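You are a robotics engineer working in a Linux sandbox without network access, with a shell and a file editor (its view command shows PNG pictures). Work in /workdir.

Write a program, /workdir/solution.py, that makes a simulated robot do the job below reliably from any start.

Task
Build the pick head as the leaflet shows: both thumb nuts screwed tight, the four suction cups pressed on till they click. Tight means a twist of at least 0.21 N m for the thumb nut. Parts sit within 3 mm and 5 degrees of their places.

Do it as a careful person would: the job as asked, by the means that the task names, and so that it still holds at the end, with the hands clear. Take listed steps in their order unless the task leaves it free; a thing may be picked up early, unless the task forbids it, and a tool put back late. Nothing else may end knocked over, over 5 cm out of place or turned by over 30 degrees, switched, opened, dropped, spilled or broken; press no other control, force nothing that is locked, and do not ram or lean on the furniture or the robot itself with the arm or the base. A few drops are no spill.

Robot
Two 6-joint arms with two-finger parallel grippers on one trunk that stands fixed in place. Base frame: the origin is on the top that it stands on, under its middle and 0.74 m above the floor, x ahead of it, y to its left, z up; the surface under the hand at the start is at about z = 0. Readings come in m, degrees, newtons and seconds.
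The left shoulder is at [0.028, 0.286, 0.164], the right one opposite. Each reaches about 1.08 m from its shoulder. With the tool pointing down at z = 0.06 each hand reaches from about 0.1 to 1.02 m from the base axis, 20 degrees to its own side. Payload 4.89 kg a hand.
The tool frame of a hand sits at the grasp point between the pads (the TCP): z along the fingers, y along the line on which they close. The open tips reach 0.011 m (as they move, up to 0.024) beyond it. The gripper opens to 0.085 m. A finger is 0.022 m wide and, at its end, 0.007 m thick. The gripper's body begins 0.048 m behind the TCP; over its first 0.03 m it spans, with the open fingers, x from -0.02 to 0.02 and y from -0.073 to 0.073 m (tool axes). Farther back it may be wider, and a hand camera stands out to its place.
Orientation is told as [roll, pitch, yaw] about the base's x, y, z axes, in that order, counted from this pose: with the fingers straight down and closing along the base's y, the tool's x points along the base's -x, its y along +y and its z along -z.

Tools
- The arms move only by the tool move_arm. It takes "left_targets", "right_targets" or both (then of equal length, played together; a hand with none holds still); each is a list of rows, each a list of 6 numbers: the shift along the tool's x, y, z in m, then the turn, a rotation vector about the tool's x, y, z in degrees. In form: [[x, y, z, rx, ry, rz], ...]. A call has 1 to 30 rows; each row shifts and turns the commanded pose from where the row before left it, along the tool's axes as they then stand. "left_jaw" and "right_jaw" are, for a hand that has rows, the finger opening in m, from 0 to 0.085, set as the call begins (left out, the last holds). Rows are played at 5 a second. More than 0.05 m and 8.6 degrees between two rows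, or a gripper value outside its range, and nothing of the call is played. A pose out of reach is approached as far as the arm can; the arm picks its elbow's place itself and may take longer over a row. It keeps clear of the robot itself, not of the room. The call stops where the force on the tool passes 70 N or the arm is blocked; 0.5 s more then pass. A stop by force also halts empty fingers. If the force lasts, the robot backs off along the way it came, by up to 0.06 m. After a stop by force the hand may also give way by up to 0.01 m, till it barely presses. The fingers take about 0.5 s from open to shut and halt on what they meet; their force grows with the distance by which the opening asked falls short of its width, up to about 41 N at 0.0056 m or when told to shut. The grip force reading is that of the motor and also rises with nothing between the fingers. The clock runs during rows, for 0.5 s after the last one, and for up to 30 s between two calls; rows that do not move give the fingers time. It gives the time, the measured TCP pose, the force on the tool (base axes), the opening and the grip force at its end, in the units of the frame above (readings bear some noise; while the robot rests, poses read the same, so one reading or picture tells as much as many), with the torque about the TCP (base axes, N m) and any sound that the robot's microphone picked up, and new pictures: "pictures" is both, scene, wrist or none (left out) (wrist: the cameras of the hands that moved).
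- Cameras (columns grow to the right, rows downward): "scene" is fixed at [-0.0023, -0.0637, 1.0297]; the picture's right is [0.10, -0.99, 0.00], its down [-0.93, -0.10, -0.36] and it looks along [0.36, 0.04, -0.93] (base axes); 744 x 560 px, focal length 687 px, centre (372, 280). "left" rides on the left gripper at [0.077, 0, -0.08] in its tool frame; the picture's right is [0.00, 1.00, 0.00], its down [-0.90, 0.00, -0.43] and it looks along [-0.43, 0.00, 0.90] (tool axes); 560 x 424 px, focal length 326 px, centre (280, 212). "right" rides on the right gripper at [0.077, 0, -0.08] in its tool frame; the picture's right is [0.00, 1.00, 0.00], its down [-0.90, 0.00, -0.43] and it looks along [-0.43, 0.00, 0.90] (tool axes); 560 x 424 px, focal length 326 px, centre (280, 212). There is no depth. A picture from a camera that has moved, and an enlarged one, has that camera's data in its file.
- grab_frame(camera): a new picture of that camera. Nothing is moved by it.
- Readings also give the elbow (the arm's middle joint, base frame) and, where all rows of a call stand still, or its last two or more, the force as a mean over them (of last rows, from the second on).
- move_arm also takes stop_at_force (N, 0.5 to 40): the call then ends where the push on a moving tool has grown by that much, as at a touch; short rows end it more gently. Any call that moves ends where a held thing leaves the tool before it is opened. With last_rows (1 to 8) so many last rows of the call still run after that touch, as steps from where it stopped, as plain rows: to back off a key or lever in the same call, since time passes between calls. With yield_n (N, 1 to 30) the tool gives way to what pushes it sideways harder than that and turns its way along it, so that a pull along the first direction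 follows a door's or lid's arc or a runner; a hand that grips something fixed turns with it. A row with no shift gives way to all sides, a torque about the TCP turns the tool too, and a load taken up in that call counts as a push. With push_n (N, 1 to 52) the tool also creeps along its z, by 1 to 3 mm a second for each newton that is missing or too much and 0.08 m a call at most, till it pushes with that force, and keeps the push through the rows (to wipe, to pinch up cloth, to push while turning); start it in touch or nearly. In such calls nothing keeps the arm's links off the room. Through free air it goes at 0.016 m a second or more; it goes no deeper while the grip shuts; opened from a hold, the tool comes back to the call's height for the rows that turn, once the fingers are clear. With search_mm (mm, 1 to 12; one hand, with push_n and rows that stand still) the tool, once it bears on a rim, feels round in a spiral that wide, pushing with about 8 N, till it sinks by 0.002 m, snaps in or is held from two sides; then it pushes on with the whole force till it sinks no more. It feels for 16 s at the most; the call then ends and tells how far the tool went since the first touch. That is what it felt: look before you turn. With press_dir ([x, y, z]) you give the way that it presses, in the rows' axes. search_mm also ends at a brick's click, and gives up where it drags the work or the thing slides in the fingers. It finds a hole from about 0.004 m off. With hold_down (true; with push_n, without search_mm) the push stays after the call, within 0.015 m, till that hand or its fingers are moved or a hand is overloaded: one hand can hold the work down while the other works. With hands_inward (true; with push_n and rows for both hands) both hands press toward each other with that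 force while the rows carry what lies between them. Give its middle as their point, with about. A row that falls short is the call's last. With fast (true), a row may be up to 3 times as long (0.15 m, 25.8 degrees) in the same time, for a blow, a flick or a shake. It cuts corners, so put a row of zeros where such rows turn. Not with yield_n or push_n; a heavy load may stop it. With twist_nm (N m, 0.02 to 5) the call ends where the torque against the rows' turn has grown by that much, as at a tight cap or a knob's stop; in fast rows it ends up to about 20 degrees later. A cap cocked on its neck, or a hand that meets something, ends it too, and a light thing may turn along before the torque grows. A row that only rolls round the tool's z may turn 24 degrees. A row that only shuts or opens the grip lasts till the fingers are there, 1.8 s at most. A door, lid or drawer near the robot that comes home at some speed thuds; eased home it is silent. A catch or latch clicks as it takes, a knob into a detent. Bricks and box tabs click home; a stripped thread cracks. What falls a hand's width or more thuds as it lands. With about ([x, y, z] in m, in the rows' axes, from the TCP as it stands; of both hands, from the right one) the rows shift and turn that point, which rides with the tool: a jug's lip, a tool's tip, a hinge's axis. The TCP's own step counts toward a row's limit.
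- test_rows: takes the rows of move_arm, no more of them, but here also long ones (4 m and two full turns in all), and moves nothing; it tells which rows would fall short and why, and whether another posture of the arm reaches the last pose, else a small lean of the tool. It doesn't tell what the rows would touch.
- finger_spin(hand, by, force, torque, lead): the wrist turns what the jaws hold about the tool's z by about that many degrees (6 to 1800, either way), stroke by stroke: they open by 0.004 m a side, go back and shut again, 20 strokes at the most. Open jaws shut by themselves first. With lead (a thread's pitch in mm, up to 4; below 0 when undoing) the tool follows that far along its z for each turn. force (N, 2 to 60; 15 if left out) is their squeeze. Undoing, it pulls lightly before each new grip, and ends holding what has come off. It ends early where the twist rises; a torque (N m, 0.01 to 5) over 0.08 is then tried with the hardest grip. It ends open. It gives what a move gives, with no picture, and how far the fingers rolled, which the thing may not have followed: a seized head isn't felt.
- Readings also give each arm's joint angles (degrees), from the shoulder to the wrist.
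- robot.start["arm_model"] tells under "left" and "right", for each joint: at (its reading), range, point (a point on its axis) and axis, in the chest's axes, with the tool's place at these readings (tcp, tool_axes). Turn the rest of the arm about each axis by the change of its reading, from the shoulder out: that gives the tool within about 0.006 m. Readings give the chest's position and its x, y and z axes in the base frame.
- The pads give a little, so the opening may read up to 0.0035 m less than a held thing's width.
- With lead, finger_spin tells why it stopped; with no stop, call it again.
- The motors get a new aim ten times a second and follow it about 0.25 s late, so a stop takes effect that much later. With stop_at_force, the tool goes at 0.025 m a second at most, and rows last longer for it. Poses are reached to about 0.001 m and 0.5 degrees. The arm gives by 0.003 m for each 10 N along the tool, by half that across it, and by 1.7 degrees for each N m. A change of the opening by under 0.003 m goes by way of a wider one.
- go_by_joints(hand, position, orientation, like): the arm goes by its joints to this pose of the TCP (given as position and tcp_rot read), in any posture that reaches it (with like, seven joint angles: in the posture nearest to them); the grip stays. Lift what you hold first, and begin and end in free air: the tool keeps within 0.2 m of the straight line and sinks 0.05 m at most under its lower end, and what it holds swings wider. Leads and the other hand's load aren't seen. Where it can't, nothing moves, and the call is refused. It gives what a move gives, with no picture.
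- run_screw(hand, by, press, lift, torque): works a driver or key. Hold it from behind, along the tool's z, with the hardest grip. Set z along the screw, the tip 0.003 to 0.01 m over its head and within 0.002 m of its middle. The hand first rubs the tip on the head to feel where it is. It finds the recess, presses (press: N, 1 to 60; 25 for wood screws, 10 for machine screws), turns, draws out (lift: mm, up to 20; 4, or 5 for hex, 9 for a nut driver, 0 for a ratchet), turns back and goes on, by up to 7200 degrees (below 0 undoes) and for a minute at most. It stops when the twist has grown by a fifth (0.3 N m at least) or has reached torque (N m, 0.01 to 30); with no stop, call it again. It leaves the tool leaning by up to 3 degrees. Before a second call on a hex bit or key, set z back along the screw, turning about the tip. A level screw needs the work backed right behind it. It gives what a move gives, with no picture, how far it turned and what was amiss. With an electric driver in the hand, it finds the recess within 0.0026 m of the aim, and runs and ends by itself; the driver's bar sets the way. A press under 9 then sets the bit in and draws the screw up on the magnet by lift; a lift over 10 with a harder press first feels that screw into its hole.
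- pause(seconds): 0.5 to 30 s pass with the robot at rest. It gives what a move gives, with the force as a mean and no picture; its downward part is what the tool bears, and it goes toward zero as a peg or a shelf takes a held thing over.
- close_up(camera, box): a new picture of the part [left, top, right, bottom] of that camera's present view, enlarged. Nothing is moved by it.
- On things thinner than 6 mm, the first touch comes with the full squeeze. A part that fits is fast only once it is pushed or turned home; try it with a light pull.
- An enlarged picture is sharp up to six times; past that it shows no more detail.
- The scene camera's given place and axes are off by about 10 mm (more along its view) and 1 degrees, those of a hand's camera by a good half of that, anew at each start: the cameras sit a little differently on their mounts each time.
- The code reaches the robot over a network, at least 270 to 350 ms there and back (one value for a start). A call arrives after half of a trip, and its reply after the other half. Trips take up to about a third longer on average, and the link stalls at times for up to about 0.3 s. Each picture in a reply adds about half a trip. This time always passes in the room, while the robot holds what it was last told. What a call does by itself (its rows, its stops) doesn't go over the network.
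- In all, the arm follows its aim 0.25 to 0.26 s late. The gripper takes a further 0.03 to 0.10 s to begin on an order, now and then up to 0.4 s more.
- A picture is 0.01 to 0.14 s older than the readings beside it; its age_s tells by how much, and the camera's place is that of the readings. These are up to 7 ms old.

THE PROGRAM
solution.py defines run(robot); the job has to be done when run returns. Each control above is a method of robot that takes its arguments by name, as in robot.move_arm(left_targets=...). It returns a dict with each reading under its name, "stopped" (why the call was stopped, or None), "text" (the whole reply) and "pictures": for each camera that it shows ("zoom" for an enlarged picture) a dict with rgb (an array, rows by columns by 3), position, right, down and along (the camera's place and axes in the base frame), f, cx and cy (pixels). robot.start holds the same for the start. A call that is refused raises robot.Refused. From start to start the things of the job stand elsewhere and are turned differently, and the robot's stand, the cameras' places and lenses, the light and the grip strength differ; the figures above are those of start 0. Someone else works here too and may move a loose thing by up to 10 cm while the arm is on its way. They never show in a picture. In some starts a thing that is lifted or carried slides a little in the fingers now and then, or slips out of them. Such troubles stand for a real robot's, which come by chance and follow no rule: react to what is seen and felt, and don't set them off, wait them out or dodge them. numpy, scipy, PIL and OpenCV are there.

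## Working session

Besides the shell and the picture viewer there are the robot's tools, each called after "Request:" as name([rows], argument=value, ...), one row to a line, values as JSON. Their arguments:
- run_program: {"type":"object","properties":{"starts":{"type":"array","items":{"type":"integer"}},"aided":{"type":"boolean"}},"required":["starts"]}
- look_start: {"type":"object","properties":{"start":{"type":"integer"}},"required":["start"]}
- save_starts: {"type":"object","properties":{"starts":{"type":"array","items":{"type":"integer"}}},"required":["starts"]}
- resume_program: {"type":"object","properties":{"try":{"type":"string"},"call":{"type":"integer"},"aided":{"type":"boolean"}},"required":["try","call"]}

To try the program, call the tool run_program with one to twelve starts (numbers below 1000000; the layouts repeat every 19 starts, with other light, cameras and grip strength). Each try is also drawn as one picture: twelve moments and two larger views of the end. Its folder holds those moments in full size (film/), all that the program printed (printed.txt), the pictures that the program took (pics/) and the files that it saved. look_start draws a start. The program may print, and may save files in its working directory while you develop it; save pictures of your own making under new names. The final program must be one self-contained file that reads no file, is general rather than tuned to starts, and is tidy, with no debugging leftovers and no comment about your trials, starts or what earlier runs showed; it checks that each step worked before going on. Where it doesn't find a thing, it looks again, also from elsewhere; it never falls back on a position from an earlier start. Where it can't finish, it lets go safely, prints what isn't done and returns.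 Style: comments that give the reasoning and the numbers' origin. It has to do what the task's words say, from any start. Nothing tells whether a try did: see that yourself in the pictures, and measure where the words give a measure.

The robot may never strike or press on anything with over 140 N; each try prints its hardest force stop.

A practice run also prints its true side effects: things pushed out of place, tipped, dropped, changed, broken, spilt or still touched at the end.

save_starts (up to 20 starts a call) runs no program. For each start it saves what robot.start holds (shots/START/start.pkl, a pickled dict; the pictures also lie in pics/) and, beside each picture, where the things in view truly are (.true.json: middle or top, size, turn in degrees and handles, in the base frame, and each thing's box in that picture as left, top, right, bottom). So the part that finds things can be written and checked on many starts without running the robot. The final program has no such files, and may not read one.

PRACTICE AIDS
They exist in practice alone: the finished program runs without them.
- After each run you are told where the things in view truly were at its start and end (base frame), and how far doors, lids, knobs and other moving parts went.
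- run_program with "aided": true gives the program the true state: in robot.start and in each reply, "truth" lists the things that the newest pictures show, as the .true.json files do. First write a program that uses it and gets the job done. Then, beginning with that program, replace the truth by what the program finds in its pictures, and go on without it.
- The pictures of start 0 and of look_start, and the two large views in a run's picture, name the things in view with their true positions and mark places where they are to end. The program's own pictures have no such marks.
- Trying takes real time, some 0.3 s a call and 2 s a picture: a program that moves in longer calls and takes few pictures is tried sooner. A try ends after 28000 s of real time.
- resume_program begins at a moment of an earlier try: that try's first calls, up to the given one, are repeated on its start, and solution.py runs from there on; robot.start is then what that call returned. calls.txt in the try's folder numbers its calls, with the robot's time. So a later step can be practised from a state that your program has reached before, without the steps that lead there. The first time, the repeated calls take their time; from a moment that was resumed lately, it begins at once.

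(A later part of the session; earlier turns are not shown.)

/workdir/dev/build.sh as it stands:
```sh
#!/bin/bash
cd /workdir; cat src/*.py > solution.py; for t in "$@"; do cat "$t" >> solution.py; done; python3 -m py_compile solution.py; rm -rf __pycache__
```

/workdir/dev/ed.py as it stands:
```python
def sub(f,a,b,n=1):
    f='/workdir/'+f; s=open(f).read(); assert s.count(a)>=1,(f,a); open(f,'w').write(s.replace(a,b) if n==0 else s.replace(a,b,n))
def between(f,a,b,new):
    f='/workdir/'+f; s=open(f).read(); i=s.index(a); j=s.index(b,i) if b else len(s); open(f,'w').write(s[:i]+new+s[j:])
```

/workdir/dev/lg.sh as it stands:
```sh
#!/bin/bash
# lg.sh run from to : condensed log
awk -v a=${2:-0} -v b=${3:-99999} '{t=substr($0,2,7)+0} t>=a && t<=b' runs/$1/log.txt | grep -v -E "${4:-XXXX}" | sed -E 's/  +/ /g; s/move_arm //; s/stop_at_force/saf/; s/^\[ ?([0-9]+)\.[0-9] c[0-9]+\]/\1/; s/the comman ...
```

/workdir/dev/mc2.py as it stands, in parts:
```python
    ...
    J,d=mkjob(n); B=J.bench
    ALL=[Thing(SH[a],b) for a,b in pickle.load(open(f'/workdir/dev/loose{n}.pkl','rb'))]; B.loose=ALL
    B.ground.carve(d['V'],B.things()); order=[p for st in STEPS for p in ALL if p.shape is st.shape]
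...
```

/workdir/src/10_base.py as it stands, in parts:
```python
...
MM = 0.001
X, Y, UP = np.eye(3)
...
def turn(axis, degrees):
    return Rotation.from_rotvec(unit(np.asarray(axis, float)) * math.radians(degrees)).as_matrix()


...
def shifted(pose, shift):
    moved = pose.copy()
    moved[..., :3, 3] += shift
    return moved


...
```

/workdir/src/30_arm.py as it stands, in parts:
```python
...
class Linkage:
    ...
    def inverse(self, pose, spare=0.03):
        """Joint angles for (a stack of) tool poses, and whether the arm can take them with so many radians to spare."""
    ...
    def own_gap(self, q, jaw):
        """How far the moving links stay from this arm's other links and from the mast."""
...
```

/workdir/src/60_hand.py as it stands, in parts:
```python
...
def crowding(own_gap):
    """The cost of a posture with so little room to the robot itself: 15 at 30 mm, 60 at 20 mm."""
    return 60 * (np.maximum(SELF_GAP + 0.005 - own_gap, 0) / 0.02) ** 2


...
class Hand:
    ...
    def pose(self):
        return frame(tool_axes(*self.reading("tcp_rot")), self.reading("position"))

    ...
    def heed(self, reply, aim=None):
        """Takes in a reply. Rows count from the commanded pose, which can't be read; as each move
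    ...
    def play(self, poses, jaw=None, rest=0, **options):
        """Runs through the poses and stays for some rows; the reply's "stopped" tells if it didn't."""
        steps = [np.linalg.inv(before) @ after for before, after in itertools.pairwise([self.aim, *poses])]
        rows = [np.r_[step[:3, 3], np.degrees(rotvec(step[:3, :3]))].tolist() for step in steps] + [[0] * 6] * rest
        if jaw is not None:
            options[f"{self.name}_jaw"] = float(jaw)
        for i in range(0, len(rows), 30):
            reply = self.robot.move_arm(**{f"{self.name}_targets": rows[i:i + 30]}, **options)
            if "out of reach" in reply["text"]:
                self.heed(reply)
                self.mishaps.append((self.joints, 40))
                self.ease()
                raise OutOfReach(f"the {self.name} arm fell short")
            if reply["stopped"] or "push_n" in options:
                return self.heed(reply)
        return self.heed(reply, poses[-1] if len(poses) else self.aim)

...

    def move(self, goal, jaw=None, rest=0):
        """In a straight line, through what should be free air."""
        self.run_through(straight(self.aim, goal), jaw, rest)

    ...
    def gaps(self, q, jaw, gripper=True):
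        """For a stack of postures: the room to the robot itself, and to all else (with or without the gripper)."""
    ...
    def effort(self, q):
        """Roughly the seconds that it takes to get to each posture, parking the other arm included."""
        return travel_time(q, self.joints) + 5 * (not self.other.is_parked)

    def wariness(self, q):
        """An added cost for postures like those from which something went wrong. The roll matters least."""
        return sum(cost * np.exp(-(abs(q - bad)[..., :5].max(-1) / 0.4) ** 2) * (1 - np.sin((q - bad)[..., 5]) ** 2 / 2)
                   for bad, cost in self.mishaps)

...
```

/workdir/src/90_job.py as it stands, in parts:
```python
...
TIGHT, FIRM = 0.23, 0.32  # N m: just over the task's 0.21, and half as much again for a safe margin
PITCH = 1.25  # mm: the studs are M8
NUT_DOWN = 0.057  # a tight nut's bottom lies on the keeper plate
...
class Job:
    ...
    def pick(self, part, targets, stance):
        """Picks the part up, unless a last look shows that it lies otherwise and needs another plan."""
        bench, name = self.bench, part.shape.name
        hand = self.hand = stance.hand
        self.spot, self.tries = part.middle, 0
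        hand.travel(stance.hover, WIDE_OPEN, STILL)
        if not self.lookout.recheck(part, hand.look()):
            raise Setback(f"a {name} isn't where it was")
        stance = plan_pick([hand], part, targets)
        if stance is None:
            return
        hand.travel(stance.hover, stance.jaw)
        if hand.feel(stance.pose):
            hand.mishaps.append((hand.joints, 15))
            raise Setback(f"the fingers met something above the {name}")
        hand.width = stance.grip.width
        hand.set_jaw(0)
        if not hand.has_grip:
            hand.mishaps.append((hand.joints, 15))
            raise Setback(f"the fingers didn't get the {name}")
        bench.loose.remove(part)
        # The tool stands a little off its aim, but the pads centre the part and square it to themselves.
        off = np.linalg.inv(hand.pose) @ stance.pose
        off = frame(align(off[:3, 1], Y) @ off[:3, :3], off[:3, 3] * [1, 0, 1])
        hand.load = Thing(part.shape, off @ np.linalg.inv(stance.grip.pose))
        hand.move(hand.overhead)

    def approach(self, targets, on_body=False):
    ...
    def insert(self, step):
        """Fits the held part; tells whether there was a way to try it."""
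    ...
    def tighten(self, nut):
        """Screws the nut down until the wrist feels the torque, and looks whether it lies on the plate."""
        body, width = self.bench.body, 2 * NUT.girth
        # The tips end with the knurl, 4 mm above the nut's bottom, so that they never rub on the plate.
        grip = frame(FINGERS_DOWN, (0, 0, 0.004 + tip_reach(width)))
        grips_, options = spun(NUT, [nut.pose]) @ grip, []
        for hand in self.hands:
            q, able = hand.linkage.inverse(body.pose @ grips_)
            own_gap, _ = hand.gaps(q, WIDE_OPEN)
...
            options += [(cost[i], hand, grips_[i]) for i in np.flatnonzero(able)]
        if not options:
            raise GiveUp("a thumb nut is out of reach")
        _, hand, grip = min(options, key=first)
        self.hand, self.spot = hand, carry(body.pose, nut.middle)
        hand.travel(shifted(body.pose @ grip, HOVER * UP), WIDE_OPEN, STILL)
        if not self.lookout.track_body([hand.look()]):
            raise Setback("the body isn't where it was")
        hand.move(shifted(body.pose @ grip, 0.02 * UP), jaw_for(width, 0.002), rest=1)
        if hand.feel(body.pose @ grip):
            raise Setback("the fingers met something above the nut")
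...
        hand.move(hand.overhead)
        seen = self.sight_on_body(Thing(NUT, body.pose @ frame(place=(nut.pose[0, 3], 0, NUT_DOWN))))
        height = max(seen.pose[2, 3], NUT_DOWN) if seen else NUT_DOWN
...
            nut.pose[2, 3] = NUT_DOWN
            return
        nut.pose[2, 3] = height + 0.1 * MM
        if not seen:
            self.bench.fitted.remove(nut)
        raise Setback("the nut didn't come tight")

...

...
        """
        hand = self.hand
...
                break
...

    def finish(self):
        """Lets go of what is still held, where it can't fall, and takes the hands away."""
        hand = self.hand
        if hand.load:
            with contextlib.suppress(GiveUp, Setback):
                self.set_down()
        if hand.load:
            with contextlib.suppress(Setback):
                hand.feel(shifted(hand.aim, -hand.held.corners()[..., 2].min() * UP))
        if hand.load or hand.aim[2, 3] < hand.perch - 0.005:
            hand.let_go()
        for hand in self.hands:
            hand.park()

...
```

```bash
cd /workdir; grep -n "fewest" src/*.py | cut -c1-140; cat > /tmp/e8.py <<'EOF'
import sys; sys.path.insert(0,'/workdir/dev')
from ed import *
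sub('src/60_hand.py','''                self.mishaps.append((self.joints, 40))
''','''                self.mishaps.append((self.joints, 40))
                self.ease()
''')
sub('src/60_hand.py','''    def move(self, goal, jaw=None, rest=0):''','''    def ease(self):
        """After a balk, steps 3 mm aside, the way that leaves the most room to the robot itself."""
        steps = [turn(UP, yaw) @ X * 0.003 for yaw in range(0, 360, 45)]
        q, _ = self.linkage.inverse(np.array([shifted(self.aim, step) for step in steps]))
        step = steps[self.gaps(q, self.opening)[0].argmax()] @ self.aim[:3, :3]
        self.heed(self.robot.move_arm(**{f"{self.name}_targets": [[*step.tolist(), 0, 0, 0]]}))

    def move(self, goal, jaw=None, rest=0):''')
sub('src/90_job.py','''            cost = hand.effort(q) + hand.wariness(q) + 3 * abs(q[:, 5]) + crowding(own_gap.min())
''','''            # The wrist should be able to roll freely both ways from there.
            cost = hand.effort(q) + hand.wariness(q) + 3 * abs(q[:, 5]) + crowding(own_gap) + crowding(own_gap.min())
''')
between('src/90_job.py','        # A call gets three of the six turns done.','        hand.move(hand.overhead)\n        seen =','''        tight = self.spin(turns=(nut.pose[2, 3] - NUT_DOWN) / (PITCH * MM))
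''')
sub('src/90_job.py','''        if "torque asked for" in str(stopped) and height''','''        if tight and height''')
sub('src/90_job.py','''    def finish(self):''','''    def spin(self, turns):
        """Spins the nut between the fingers, about that many turns; tells whether it has come tight.

        A weak grip slips on the knurl short of the firm torque. Once it has given all it can for
        well over a further turn, the torque that the task asks for will do.
        """
        hand = self.hand
        for _ in range(12):  # a call ends after a minute, which is one to three turns
            torque = FIRM if turns > -1.5 else TIGHT
            reply = hand.heed(self.robot.finger_spin(hand=hand.name, by=1800, lead=PITCH, torque=torque))
            if reply["stopped"] or turns < -3:
                break
            turns -= float(re.search(r"rolled: ([-\\d.]+)", reply["text"])[1]) / 360
        return "torque asked for" in str(reply["stopped"])

    def finish(self):''')
EOF
python3 /tmp/e8.py; dev/build.sh dev/tail_log.py; sed -n '/def tighten/,/def finish/p' src/90_job.py; W=200 dev/lg.sh 023_start45 455 560 "spot_parts|recover|track_body" | head -24
```

```text
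src/40_view.py:213:def likeness(thing, views, others=(), fewest=FEW_MARKS):
src/40_view.py:221:    return total / max(count, fewest)
src/60_hand.py:261:        kept = likeness(fit(held, zoom, spread(0.0007, 0.5), fingers, FINE), zoom, fingers, fewest=20), held
    def tighten(self, nut):
        """Screws the nut down until the wrist feels the torque, and looks whether it lies on the plate."""
        body, width = self.bench.body, 2 * NUT.girth
        # The tips end with the knurl, 4 mm above the nut's bottom, so that they never rub on the plate.
        grip = frame(FINGERS_DOWN, (0, 0, 0.004 + tip_reach(width)))
        grips_, options = spun(NUT, [nut.pose]) @ grip, []
        for hand in self.hands:
            q, able = hand.linkage.inverse(body.pose @ grips_)
            own_gap, _ = hand.gaps(q, WIDE_OPEN)
            # The wrist should be able to roll freely both ways from there.
            cost = hand.effort(q) + hand.wariness(q) + 3 * abs(q[:, 5]) + crowding(own_gap) + crowding(own_gap.min())
            options += [(cost[i], hand, grips_[i]) for i in np.flatnonzero(able)]
        if not options:
            raise GiveUp("a thumb nut is out of reach")
        _, hand, grip = min(options, key=first)
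        self.hand, self.spot = hand, carry(body.pose, nut.middle)
        hand.travel(shifted(body.pose @ grip, HOVER * UP), WIDE_OPEN, STILL)
        if not self.lookout.track_body([hand.look()]):
            raise Setback("the body isn't where it was")
        hand.move(shifted(body.pose @ grip, 0.02 * UP), jaw_for(width, 0.002), rest=1)
        if hand.feel(body.pose @ grip):
            raise Setback("the fingers met something above the nut")
        tight = self.spin(turns=(nut.pose[2, 3] - NUT_DOWN) / (PITCH * MM))
        hand.move(hand.overhead)
        seen = self.sight_on_body(Thing(NUT, body.pose @ frame(place=(nut.pose[0, 3], 0, NUT_DOWN))))
        height = max(seen.pose[2, 3], NUT_DOWN) if seen else NUT_DOWN
        if tight and height < NUT_DOWN + 0.003:
            nut.pose[2, 3] = NUT_DOWN
            return
        nut.pose[2, 3] = height + 0.1 * MM
        if not seen:
            self.bench.fitted.remove(nut)
        raise Setback("the nut didn't come tight")

    def spin(self, turns):
        """Spins the nut between the fingers, about that many turns; tells whether it has come tight.

        A weak grip slips on the knurl short of the firm torque. Once it has given all it can for
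        well over a further turn, the torque that the task asks for will do.
        """
        hand = self.hand
        for _ in range(12):  # a call ends after a minute, which is one to three turns
            torque = FIRM if turns > -1.5 else TIGHT
            reply = hand.heed(self.robot.finger_spin(hand=hand.name, by=1800, lead=PITCH, torque=torque))
            if reply["stopped"] or turns < -3:
                break
            turns -= float(re.search(r"rolled: ([-\d.]+)", reply["text"])[1]) / 360
        return "torque asked for" in str(reply["stopped"])

    def finish(self):
457 #45 seat stem [280. -99.3 49. ] t0.6 L0.72 
457 pick plate [432.2 -63.4 18. ] t0.0 right [432. -63. 32.] lean0 jaw42 f0 w30 gf0
462 #46 _rck/recheck plate [432.7 -63.1 18. ] t0.0 d[0.5 0.3] -0.0 L0.98 
465 r {'saf': 6} at [433. -63.8 30.9] [0.0, -0.1, -94.1] op42.4 F[-0.4, 0.1, -0.1] T-0.01
469 r {'right_jaw': 0.0} at [433.2 -63.7 31.2] [0.0, -0.1, -94.1] op29.8 F[0.1, -0.1, 3.3] T0.02
471 r {} at [430.7 -63.7 97.2] [0.3, 0.1, -94.0] op0.0 F[0.0, 0.1, 0.2] T-0.03 stopped in row 2 (right hand): the held thing left the tool; 
473 setback: the keeper plate has left the fingers
475 review [431. -63. 84.]
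486 pick plate [428.7 -63.2 18.1] t0.4 right [429. -63. 32.] lean0 jaw42 f0 w30 gf0
489 #47 _rck/recheck plate [428.4 -63. 18.1] t0.4 d[-0.3 0.2] -0.0 L0.99 
492 r {'saf': 6} at [428.9 -62.6 32.8] [-0.4, 0.0, 84.4] op42.5 F[-0.3, 0.7, 0.0] T-0.01
496 r {'right_jaw': 0.0} at [428.9 -62.6 33. ] [-0.4, -0.1, 84.4] op30.2 F[-0.4, -0.2, 2.2] T0.02
499 insert
501 #48 load plate [345.5 -47.2 119.9] t0.2 d[-0. 0. 0.] 0.0 L0.90
506 r {'saf': 6} at [280.5 -43.8 67.6] [-0.3, 0.0, 89.7] op30.2 F[-0.1, -0.6, -0.5] T0.05
513 #51 seat plate [280.4 -44.4 51.9] t0.4 L0.89 
513 pick nut [ 390.2 -289. 7. ] t0.0 right [ 390. -289. 26.] lean0 jaw40 f2 w28 gf2
519 #52 _rck/recheck nut [ 391.7 -289.7 7. ] t0.0 d[ 1.5 -0.7] -0.0 L0.86 
522 r {'saf': 6} at [ 392.9 -289.8 25.7] [0.0, -0.2, -5.6] op39.5 F[-0.8, 0.2, -0.1] T-0.01
526 r {'right_jaw': 0.0} at [ 392.7 -289.8 25.8] [0.0, -0.2, -5.6] op27.0 F[-0.3, -0.4, -0.4] T-0.01
529 insert
531 #53 load nut [ 278.7 -143. 138.6] t0.5 d[-0. 0. 0.] 0.0 L0.65
534 r {'saf': 6} at [ 281.5 -145.8 90. ] [0.1, -0.1, -30.4] op27.0 F[0.1, 0.4, -0.3] T0.01 stopped in row 4 (right hand): the force on the tool changed by as much as was asked; 
540 #56 seat nut [ 280.7 -145.3 70.3] t0.2 L0.84 
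```

```bash
cd /workdir && wc -l src/* solution.py && cat dev/build.sh && ls runs | tail -20
```

```text
   126 src/10_base.py
   166 src/20_shapes.py
   152 src/30_arm.py
   378 src/40_view.py
   138 src/50_bench.py
   306 src/60_hand.py
   303 src/70_survey.py
   198 src/80_plan.py
   302 src/90_job.py
  2170 solution.py
  4239 total
#!/bin/bash
cd /workdir; cat src/*.py > solution.py; for t in "$@"; do cat "$t" >> solution.py; done; python3 -m py_compile solution.py; rm -rf __pycache__
018_start21
018_start30
018_start42
018_start54
019_start24
019_start27
020_start61
020_start73
021_start30
021_start73
022_start30
022_start35
022_start42
022_start54
022_start61
022_start73
023_start37
023_start43
023_start45
023_start92
```

```bash
cd /workdir && cat src/90_job*
```

```text
# -------------------------------------------------------------------- the job

TIGHT, FIRM = 0.23, 0.32  # N m: just over the task's 0.21, and half as much again for a safe margin
PITCH = 1.25  # mm: the studs are M8
NUT_DOWN = 0.057  # a tight nut's bottom lies on the keeper plate
PUSH = 12  # newtons: twice what a cup takes to click
PATIENCE = 20  # setbacks and detours that one step of the leaflet may have


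class Job:
    def __init__(self, robot):
        readings = dict(robot.start)
        self.robot = robot
        self.bench = Bench([Linkage(name, robot.start).base for name in ("left", "right")])
        self.hands = left, right = [Hand(name, robot, readings, self.bench) for name in ("left", "right")]
        left.other, right.other = right, left
        self.lookout = Lookout(self.hands, self.bench)
        self.hand, self.spot = left, None  # the hand that works, and where
        self.tries = 0  # at fitting the part that it holds
        self.detours = 0  # parts set down since the last one was fitted

    def build(self):
        for hand in self.hands:
            hand.move(shifted(hand.aim, 0.09 * UP))  # above all that stands on the bench, which isn't known yet
        for hand in self.hands:
            hand.follow(hand.rows_between(hand.joints, PARKED))
        self.lookout.survey()
        for step in STEPS:
            self.work_through(step)

    def work_through(self, step):
        """Goes on until nothing of the step remains to be done, taking stock after each setback."""
        shaken = False
        for _ in range(2 * len(step.places) + PATIENCE):
            try:
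                if shaken:
                    self.recover()
                    shaken = False
                if self.bench.free_seats(step):
                    self.advance(step)
                elif self.slack_nuts():
                    self.tighten(self.slack_nuts()[0])
                else:
                    return
            except Setback as why:
                print(f"setback: {why}")
                shaken = True
        raise GiveUp("too many setbacks")

    def recover(self):
        """Gets the hand clear and, if it is empty, looks at what has changed."""
        hand = self.hand
        if hand.load and not hand.has_grip:
            self.spot, hand.load = hand.held.middle, None
        if hand.load and hand.feel(hand.overhead):  # it is stuck, and pulling harder would lift the body
            self.spot, hand.load = hand.held.middle, None
        if not hand.load:
            hand.let_go()
            self.lookout.review(self.spot)

    def seats(self, step):
        """The poses in which the step's parts are still to be let go."""
        return [self.bench.body.pose @ shifted(seat, step.short * UP) for seat in self.bench.free_seats(step)]

    def resting_places(self, shape):
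        """Each detour makes the next one count for more, so that a part isn't moved round and round."""
        for onward, targets in resting_places(self.hands, shape, self.spot):
            yield onward * (1 + self.detours), targets

    def advance(self, step):
        """Brings one part to its seat or, if no grip serves for that, to a place where one will."""
        if not self.hand.load:
            self.pick(*self.choose(step))
        self.tries += 1
        load = self.hand.load
        if load and (load.shape is not step.shape or self.tries > 3 or not self.insert(step)):
            self.set_down()

    def choose(self, step):
        """The next part to pick up, the poses where it may go, and the stance for picking it up."""
        bench = self.bench
        for slant in (0, 25, 45):
            if not any(part.shape is step.shape for part in bench.loose):
                self.lookout.search_all(slant)
        # What lies on the body goes first. Upright parts go before the odd ones, which need more room.
        parts = [part for part in bench.loose if bench.is_on_body(part)]
        parts = parts or sorted((part for part in bench.loose if part.shape is step.shape), key=lambda part: (
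            angle(part.axis, UP) > 10, math.dist(part.middle, self.hand.pose[:3, 3])))
        if not bench.free_seats(step):
            raise Setback(f"a {step.shape.name} was in place already")
        if not parts:
            raise GiveUp(f"no {step.shape.name} is to be found")
        self.spot, shape = parts[0].middle, parts[0].shape
        least, best = np.inf, None
        for onward, targets in itertools.chain([(0, self.seats(step))] * (shape is step.shape), self.resting_places(shape)):
            for part in parts:
                if part.shape is shape and onward + 10 < least and (stance := plan_pick(self.hands, part, targets)):
                    least, best = min((least, best), (onward + stance.flaw, (part, targets, stance)), key=first)
            if least < onward + 25:
                break
        if best is None:
            raise Setback(f"there is no room to grip a {shape.name}")
        return best

    def pick(self, part, targets, stance):
        """Picks the part up, unless a last look shows that it lies otherwise and needs another plan."""
        bench, name = self.bench, part.shape.name
        hand = self.hand = stance.hand
        self.spot, self.tries = part.middle, 0
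        hand.travel(stance.hover, WIDE_OPEN, STILL)
        if not self.lookout.recheck(part, hand.look()):
            raise Setback(f"a {name} isn't where it was")
        stance = plan_pick([hand], part, targets)
        if stance is None:
            return
        hand.travel(stance.hover, stance.jaw)
        if hand.feel(stance.pose):
            hand.mishaps.append((hand.joints, 15))
            raise Setback(f"the fingers met something above the {name}")
        hand.width = stance.grip.width
        hand.set_jaw(0)
        if not hand.has_grip:
            hand.mishaps.append((hand.joints, 15))
            raise Setback(f"the fingers didn't get the {name}")
        bench.loose.remove(part)
        # The tool stands a little off its aim, but the pads centre the part and square it to themselves.
        off = np.linalg.inv(hand.pose) @ stance.pose
        off = frame(align(off[:3, 1], Y) @ off[:3, :3], off[:3, 3] * [1, 0, 1])
        hand.load = Thing(part.shape, off @ np.linalg.inv(stance.grip.pose))
        hand.move(hand.overhead)

    def approach(self, targets, on_body=False):
        """Carries the part to above the best of targets(), measures it there and returns the stance, or None."""
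        hand, aside, sought = self.hand, np.zeros(3), False
        if on_body and hand.load.shape is PLATE:  # from straight above, it would hide the whole body
            aside = self.bench.body.pose[:3, 1] * 0.065 * (-1) ** self.tries
        stance = plan_place(hand, targets())
        for _ in range(4):
            if stance is None or on_body and stance.flaw > 60 * (1 + self.detours):  # then a new grip is better
                break
            self.spot = (stance.pose @ hand.load.pose)[:3, 3]
            hand.travel(shifted(stance.hover, aside), rest=STILL)
            view = hand.look()
            hand.measure_load(view)
            if on_body and not self.lookout.track_body([view]) and not sought:
                self.lookout.refind_body()  # only once, as a leaning hand may never see it from here
                sought = True
            stance = plan_place(hand, targets())
            if stance and len(straight(hand.aim, shifted(stance.hover, aside), 0.02)) == 1:
                if aside.any():
                    hand.travel(stance.hover)
                return stance
        return None

    def insert(self, step):
        """Fits the held part; tells whether there was a way to try it."""
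        hand, name = self.hand, step.shape.name
        stance = self.approach(functools.partial(self.seats, step), on_body=True)
        if stance is None:
            return False
        depth = step.entry - step.home - step.short
        hand.move(shifted(stance.pose, (depth + 0.005) * UP), rest=1)
        hand.clicked = False

        def is_in():
            left = hand.pose[2, 3] - stance.pose[2, 3]
            return hand.clicked if step.shape is CUP else left < max(depth / 3, depth - 0.011)

        # A firmer push lets the chamfers guide the part; only if it stands on the rim is the hole felt for.
        hand.feel(stance.pose)
        if not is_in():
            hand.feel(stance.pose, force=PUSH)
        if not is_in():
            hand.press(PUSH, search_mm=3)
        if not is_in():
            raise Setback(f"the {name} didn't go in")
        part = Thing(step.shape, shifted(stance.pose @ hand.load.pose, -step.short * UP))
        hand.let_go(stance.jaw)
        self.detours = 0
        self.check_seat(part)
        return True

    def sight_on_body(self, part):
        """From above the part: how high it sits on the body, as a fitted copy, or None if it doesn't show."""
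        hand = self.hand
        hand.play([], WIDE_OPEN, STILL)
        view, before = hand.look(), self.bench.body.pose
        self.lookout.track_body([view], [part])
        part.pose = self.bench.body.pose @ np.linalg.inv(before) @ part.pose
        zoom, known = [hand.zoom(view, part.middle, part.shape.radius + 0.012)], self.bench.things()
        tie = spread((0.0003, 0.0003, 0.004), 0.5)
        like, seen = likeliest([fit(Thing(part.shape, shifted(part.pose, z * UP)), zoom, tie, known)
                                for z in (0, 0.004, 0.008)], zoom, known)
        return seen if like > FAINT else None

    def check_seat(self, part):
        """Looks whether the part has gone home and notes it; in doubt, from two more sides."""
        bench = self.bench
        fitted = len(bench.fitted)
        if seen := self.sight_on_body(part):
            bench.record(seen)
        if len(bench.fitted) == fitted:
            bench.loose = [other for other in bench.loose if other is not seen]
            self.lookout.examine(part.middle, [part.shape], [part])
        if len(bench.fitted) == fitted:
            raise Setback(f"the {part.shape.name} doesn't look seated")

    def set_down(self):
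        hand, shape = self.hand, self.hand.load.shape
        options = [(onward + stance.flaw, targets) for onward, targets in self.resting_places(shape)
                   if (stance := plan_place(hand, targets))]
        for _, targets in sorted(options, key=first):
            if stance := self.approach(targets.copy):
                hand.feel(stance.pose)
                part = hand.held
                hand.let_go(stance.jaw)
                self.detours += 1
                self.lookout.examine(part.middle, [shape], [part])
                return
        raise GiveUp(f"there is no room to set the {shape.name} down")

    def slack_nuts(self):
        return [part for part in self.bench.fitted if part.shape is NUT and part.pose[2, 3] > NUT_DOWN]

    def tighten(self, nut):
        """Screws the nut down until the wrist feels the torque, and looks whether it lies on the plate."""
        body, width = self.bench.body, 2 * NUT.girth
        # The tips end with the knurl, 4 mm above the nut's bottom, so that they never rub on the plate.
        grip = frame(FINGERS_DOWN, (0, 0, 0.004 + tip_reach(width)))
        grips_, options = spun(NUT, [nut.pose]) @ grip, []
        for hand in self.hands:
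            q, able = hand.linkage.inverse(body.pose @ grips_)
            own_gap, _ = hand.gaps(q, WIDE_OPEN)
            # The wrist should be able to roll freely both ways from there.
            cost = hand.effort(q) + hand.wariness(q) + 3 * abs(q[:, 5]) + crowding(own_gap) + crowding(own_gap.min())
            options += [(cost[i], hand, grips_[i]) for i in np.flatnonzero(able)]
        if not options:
            raise GiveUp("a thumb nut is out of reach")
        _, hand, grip = min(options, key=first)
        self.hand, self.spot = hand, carry(body.pose, nut.middle)
        hand.travel(shifted(body.pose @ grip, HOVER * UP), WIDE_OPEN, STILL)
        if not self.lookout.track_body([hand.look()]):
            raise Setback("the body isn't where it was")
        hand.move(shifted(body.pose @ grip, 0.02 * UP), jaw_for(width, 0.002), rest=1)
        if hand.feel(body.pose @ grip):
            raise Setback("the fingers met something above the nut")
        tight = self.spin(turns=(nut.pose[2, 3] - NUT_DOWN) / (PITCH * MM))
        hand.move(hand.overhead)
        seen = self.sight_on_body(Thing(NUT, body.pose @ frame(place=(nut.pose[0, 3], 0, NUT_DOWN))))
        height = max(seen.pose[2, 3], NUT_DOWN) if seen else NUT_DOWN
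        if tight and height < NUT_DOWN + 0.003:
            nut.pose[2, 3] = NUT_DOWN
            return
        nut.pose[2, 3] = height + 0.1 * MM
        if not seen:
            self.bench.fitted.remove(nut)
        raise Setback("the nut didn't come tight")

    def spin(self, turns):
        """Spins the nut between the fingers, about that many turns; tells whether it has come tight.

        A weak grip slips on the knurl short of the firm torque. Once it has given all it can for
        well over a further turn, the torque that the task asks for will do.
        """
        hand = self.hand
        for _ in range(12):  # a call ends after a minute, which is one to three turns
            torque = FIRM if turns > -1.5 else TIGHT
            reply = hand.heed(self.robot.finger_spin(hand=hand.name, by=1800, lead=PITCH, torque=torque))
            if reply["stopped"] or turns < -3:
                break
            turns -= float(re.search(r"rolled: ([-\d.]+)", reply["text"])[1]) / 360
        return "torque asked for" in str(reply["stopped"])

    def finish(self):
        """Lets go of what is still held, where it can't fall, and takes the hands away."""
        hand = self.hand
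        if hand.load:
            with contextlib.suppress(GiveUp, Setback):
                self.set_down()
        if hand.load:
            with contextlib.suppress(Setback):
                hand.feel(shifted(hand.aim, -hand.held.corners()[..., 2].min() * UP))
        if hand.load or hand.aim[2, 3] < hand.perch - 0.005:
            hand.let_go()
        for hand in self.hands:
            hand.park()

    def undone(self):
        counts = [(f"{step.shape.name} to fit", len(self.bench.free_seats(step))) for step in STEPS]
        return [f"{count} x {what}" for what, count in (*counts, ("nut to tighten", len(self.slack_nuts()))) if count]


def run(robot):
    job = Job(robot)
    for stage in (job.build, job.finish):
        try:
            stage()
        except (GiveUp, Setback, robot.Refused) as why:
            print(f"stopped: {why}")
    print("not done: " + ", ".join(job.undone()) if job.undone() else "the pick head is built")
```

Request:
run_program(starts=[28,36,38,29], aided=false)

```text
start 28: the program ran to its end; ended at 1157 s after 352 calls; force stops 0; side effects: none; picture: runs/024_start28/film.png
truly, at the start (base frame, m): guide bush middle [0.393, 0.04, 0.014], turned -118.0 degrees; nozzle stem middle [0.443, -0.105, 0.029], turned -12.0 degrees; guide bush middle [0.356, 0.095, 0.014], turned 156.0 degrees; nozzle stem middle [0.414, -0.029, 0.029], turned -11.0 degrees; guide bush middle [0.177, -0.295, 0.014], turned -141.0 degrees; nozzle stem middle [0.379, -0.134, 0.029], turned 73.0 degrees; guide bush middle [0.177, -0.005, 0.014], turned 160.0 degrees; nozzle stem middle [0.319, -0.149, 0.029], turned 91.0 degrees; keeper plate middle [0.391, -0.296, 0.018], turned -82.0 degrees; suction cup middle [0.415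, -0.547, 0.009], turned -44.0 degrees; suction cup middle [0.202, -0.617, 0.009], turned -153.0 degrees; suction cup middle [0.191, -0.533, 0.009], turned -39.0 degrees; suction cup middle [0.443, -0.446, 0.009], turned 86.0 degrees; thumb nut middle [0.466, -0.628, 0.007], turned -4.0 degrees; nozzle rack middle [0.295, -0.05, 0.016], turned -90.0 degrees; leaflet middle [0.611, -0.288, 0.133], turned -91.0 degrees
truly, at the end (base frame, m): nozzle stem middle [0.277, -0.277, 0.049], turned -63.0 degrees; nozzle stem middle [0.277, -0.314, 0.049], turned -61.0 degrees; guide bush middle [0.277, -0.313, 0.032], turned -130.0 degrees; nozzle stem middle [0.277, -0.241, 0.049], turned 24.0 degrees; nozzle stem middle [0.277, -0.35, 0.049], turned 112.0 degrees; keeper plate middle [0.277, -0.296, 0.053], turned -89.0 degrees; suction cup middle [0.277, -0.35, 0.081], turned -86.0 degrees; suction cup middle [0.277, -0.314, 0.081], turned -103.0 degrees; suction cup middle [0.277, -0.241, 0.081], turned 75.0 degrees; suction cup middle [0.277, -0.277, 0.081], turned 165.0 degrees; thumb nut middle [0.277, -0.395, 0.064], turned -80.0 degrees; thumb nut middle [0.276, -0.195, 0.064], turned 37.0 degrees
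[1156] the pick head is built
[1156] fitted 15 real 1504 cpu 84 calls 352

start 36: the program ran to its end; ended at 1170 s after 358 calls; force stops 0; side effects: none; picture: runs/024_start36/film.png
truly, at the start (base frame, m): guide bush middle [0.33, 0.401, 0.014], turned 90.0 degrees; nozzle stem middle [0.123, 0.228, 0.029], turned -117.0 degrees; guide bush middle [0.43, 0.284, 0.014], turned 57.0 degrees; nozzle stem middle [0.145, 0.183, 0.029], turned -57.0 degrees; guide bush middle [0.226, 0.258, 0.014], turned -109.0 degrees; nozzle stem middle [0.383, 0.247, 0.029], turned -137.0 degrees; guide bush middle [0.419, 0.196, 0.014], turned 121.0 degrees; nozzle stem middle [0.246, 0.393, 0.029], turned -54.0 degrees; keeper plate middle [0.418, 0.042, 0.018], turned -100.0 degrees; suction cup middle [0.109, -0.006, 0.009], turned -78.0 degrees; suction cup middle [0.188, -0.2, 0.009], turned 34.0 degrees; suction cup middle [0.178, -0.161, 0.009], turned -161.0 degrees; suction cup middle [0.453, -0.124, 0.009], turned 80.0 degrees; thumb nut middle [0.416, -0.34, 0.007], turned -174.0 degrees; thumb nut middle [0.169, -0.352, 0.007], turned -70.0 degrees; leaflet middle [0.6, 0.077, 0.133], turned -87.0 degrees
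truly, at the end (base frame, m): nozzle stem middle [0.278, -0.013, 0.049], turned -94.0 degrees; nozzle stem middle [0.278, 0.058, 0.049], turned -62.0 degrees; guide bush middle [0.278, 0.023, 0.032], turned -166.0 degrees; nozzle stem middle [0.278, 0.023, 0.049], turned -113.0 degrees; nozzle stem middle [0.278, -0.05, 0.049], turned 134.0 degrees; keeper plate middle [0.279, 0.004, 0.053], turned -90.0 degrees; suction cup middle [0.278, 0.058, 0.081], turned -2.0 degrees; suction cup middle [0.278, -0.013, 0.081], turned 27.0 degrees; suction cup middle [0.278, -0.05, 0.081], turned -116.0 degrees; suction cup middle [0.278, 0.023, 0.081], turned 58.0 degrees; thumb nut middle [0.278, -0.095, 0.064], turned -116.0 degrees; thumb nut middle [0.278, 0.105, 0.064], turned 63.0 degrees
[245] setback: the fingers didn't get the guide bush
[1170] the pick head is built
[1170] fitted 15 real 1529 cpu 85 calls 358

start 38: the program ran to its end; ended at 931 s after 334 calls; force stops 0; side effects: none; picture: runs/024_start38/film.png
truly, at the start (base frame, m): guide bush middle [0.195, 0.002, 0.014], turned 56.0 degrees; nozzle stem middle [0.228, 0.29, 0.029], turned -147.0 degrees; guide bush middle [0.178, 0.147, 0.014], turned -33.0 degrees; nozzle stem middle [0.5, 0.159, 0.029], turned 69.0 degrees; guide bush middle [0.303, 0.293, 0.014], turned 41.0 degrees; nozzle stem middle [0.114, 0.036, 0.029], turned 57.0 degrees; guide bush middle [0.45, 0.153, 0.014], turned -39.0 degrees; nozzle stem middle [0.394, 0.142, 0.029], turned -65.0 degrees; keeper plate middle [0.409, -0.023, 0.018], turned -81.0 degrees; suction cup middle [0.425, -0.208, 0.009], turned -87.0 degrees; suction cup middle [0.417, -0.247, 0.009], turned 72.0 degrees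; suction cup middle [0.351, -0.049, 0.009], turned -101.0 degrees; suction cup middle [0.377, -0.175, 0.009], turned 146.0 degrees; thumb nut middle [0.201, -0.318, 0.007], turned -75.0 degrees; thumb nut middle [0.425, -0.375, 0.007], turned 33.0 degrees; leaflet middle [0.616, -0.109, 0.133], turned -94.0 degrees
truly, at the end (base frame, m): guide bush middle [0.278, -0.042, 0.032], turned 52.0 degrees; guide bush middle [0.277, -0.078, 0.032], turned -89.0 degrees; nozzle stem middle [0.277, -0.113, 0.049], turned 119.0 degrees; guide bush middle [0.277, -0.149, 0.032], turned -17.0 degrees; nozzle stem middle [0.278, -0.042, 0.049], turned 75.0 degrees; guide bush middle [0.277, -0.113, 0.032], turned -81.0 degrees; nozzle stem middle [0.277, -0.078, 0.049], turned -128.0 degrees; keeper plate middle [0.277, -0.095, 0.053], turned -91.0 degrees; suction cup middle [0.277, -0.113, 0.081], turned -68.0 degrees; suction cup middle [0.277, -0.078, 0.081], turned 60.0 degrees; suction cup middle [0.278, -0.042, 0.081], turned -110.0 degrees; suction cup middle [0.277, -0.149, 0.081], turned 180.0 degrees; thumb nut middle [0.276, -0.196, 0.064], turned -92.0 degrees
[931] the pick head is built
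[931] fitted 15 real 1140 cpu 68 calls 334

start 29: the program ran to its end; ended at 989 s after 360 calls; force stops 0; side effects: none; picture: runs/024_start29/film.png
truly, at the start (base frame, m): guide bush middle [0.369, 0.214, 0.014], turned -52.0 degrees; nozzle stem middle [0.48, 0.193, 0.029], turned -176.0 degrees; guide bush middle [0.399, 0.149, 0.014], turned 83.0 degrees; nozzle stem middle [0.142, 0.216, 0.029], turned 144.0 degrees; guide bush middle [0.219, 0.193, 0.014], turned 27.0 degrees; nozzle stem middle [0.352, 0.121, 0.008], turned 104.0 degrees; guide bush middle [0.453, 0.242, 0.014], turned -12.0 degrees; nozzle stem middle [0.203, -0.015, 0.029], turned -121.0 degrees; keeper plate middle [0.4, 0.005, 0.018], turned -90.0 degrees; suction cup middle [0.442, 0.0, 0.009], turned -115.0 degrees; suction cup middle [0.351, 0.063, 0.009], turned 176.0 degrees; suction cup middle [0.107, -0.14, 0.009], turned -9.0 degrees; suction cup middle [0.319, -0.395, 0.009], turned 81.0 degrees; thumb nut middle [0.396, -0.178, 0.007], turned 136.0 degrees; thumb nut middle [0.098, -0.083, 0.007], turned 66.0 degrees; leaflet middle [0.59, -0.059, 0.133], turned -96.0 degrees
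truly, at the end (base frame, m): nozzle stem middle [0.278, 0.024, 0.049], turned -120.0 degrees; nozzle stem middle [0.278, 0.06, 0.049], turned 151.0 degrees; nozzle stem middle [0.278, -0.048, 0.049], turned 120.0 degrees; nozzle stem middle [0.278, -0.013, 0.049], turned -126.0 degrees; keeper plate middle [0.277, 0.005, 0.053], turned -90.0 degrees; suction cup middle [0.278, -0.013, 0.081], turned -152.0 degrees; suction cup middle [0.278, 0.06, 0.081], turned 151.0 degrees; suction cup middle [0.278, 0.024, 0.081], turned 62.0 degrees; suction cup middle [0.278, -0.048, 0.081], turned 101.0 degrees; thumb nut middle [0.277, 0.106, 0.064], turned 133.0 degrees; thumb nut middle [0.279, -0.094, 0.064], turned 34.0 degrees
[988] the pick head is built
[988] fitted 15 real 1222 cpu 83 calls 360
```

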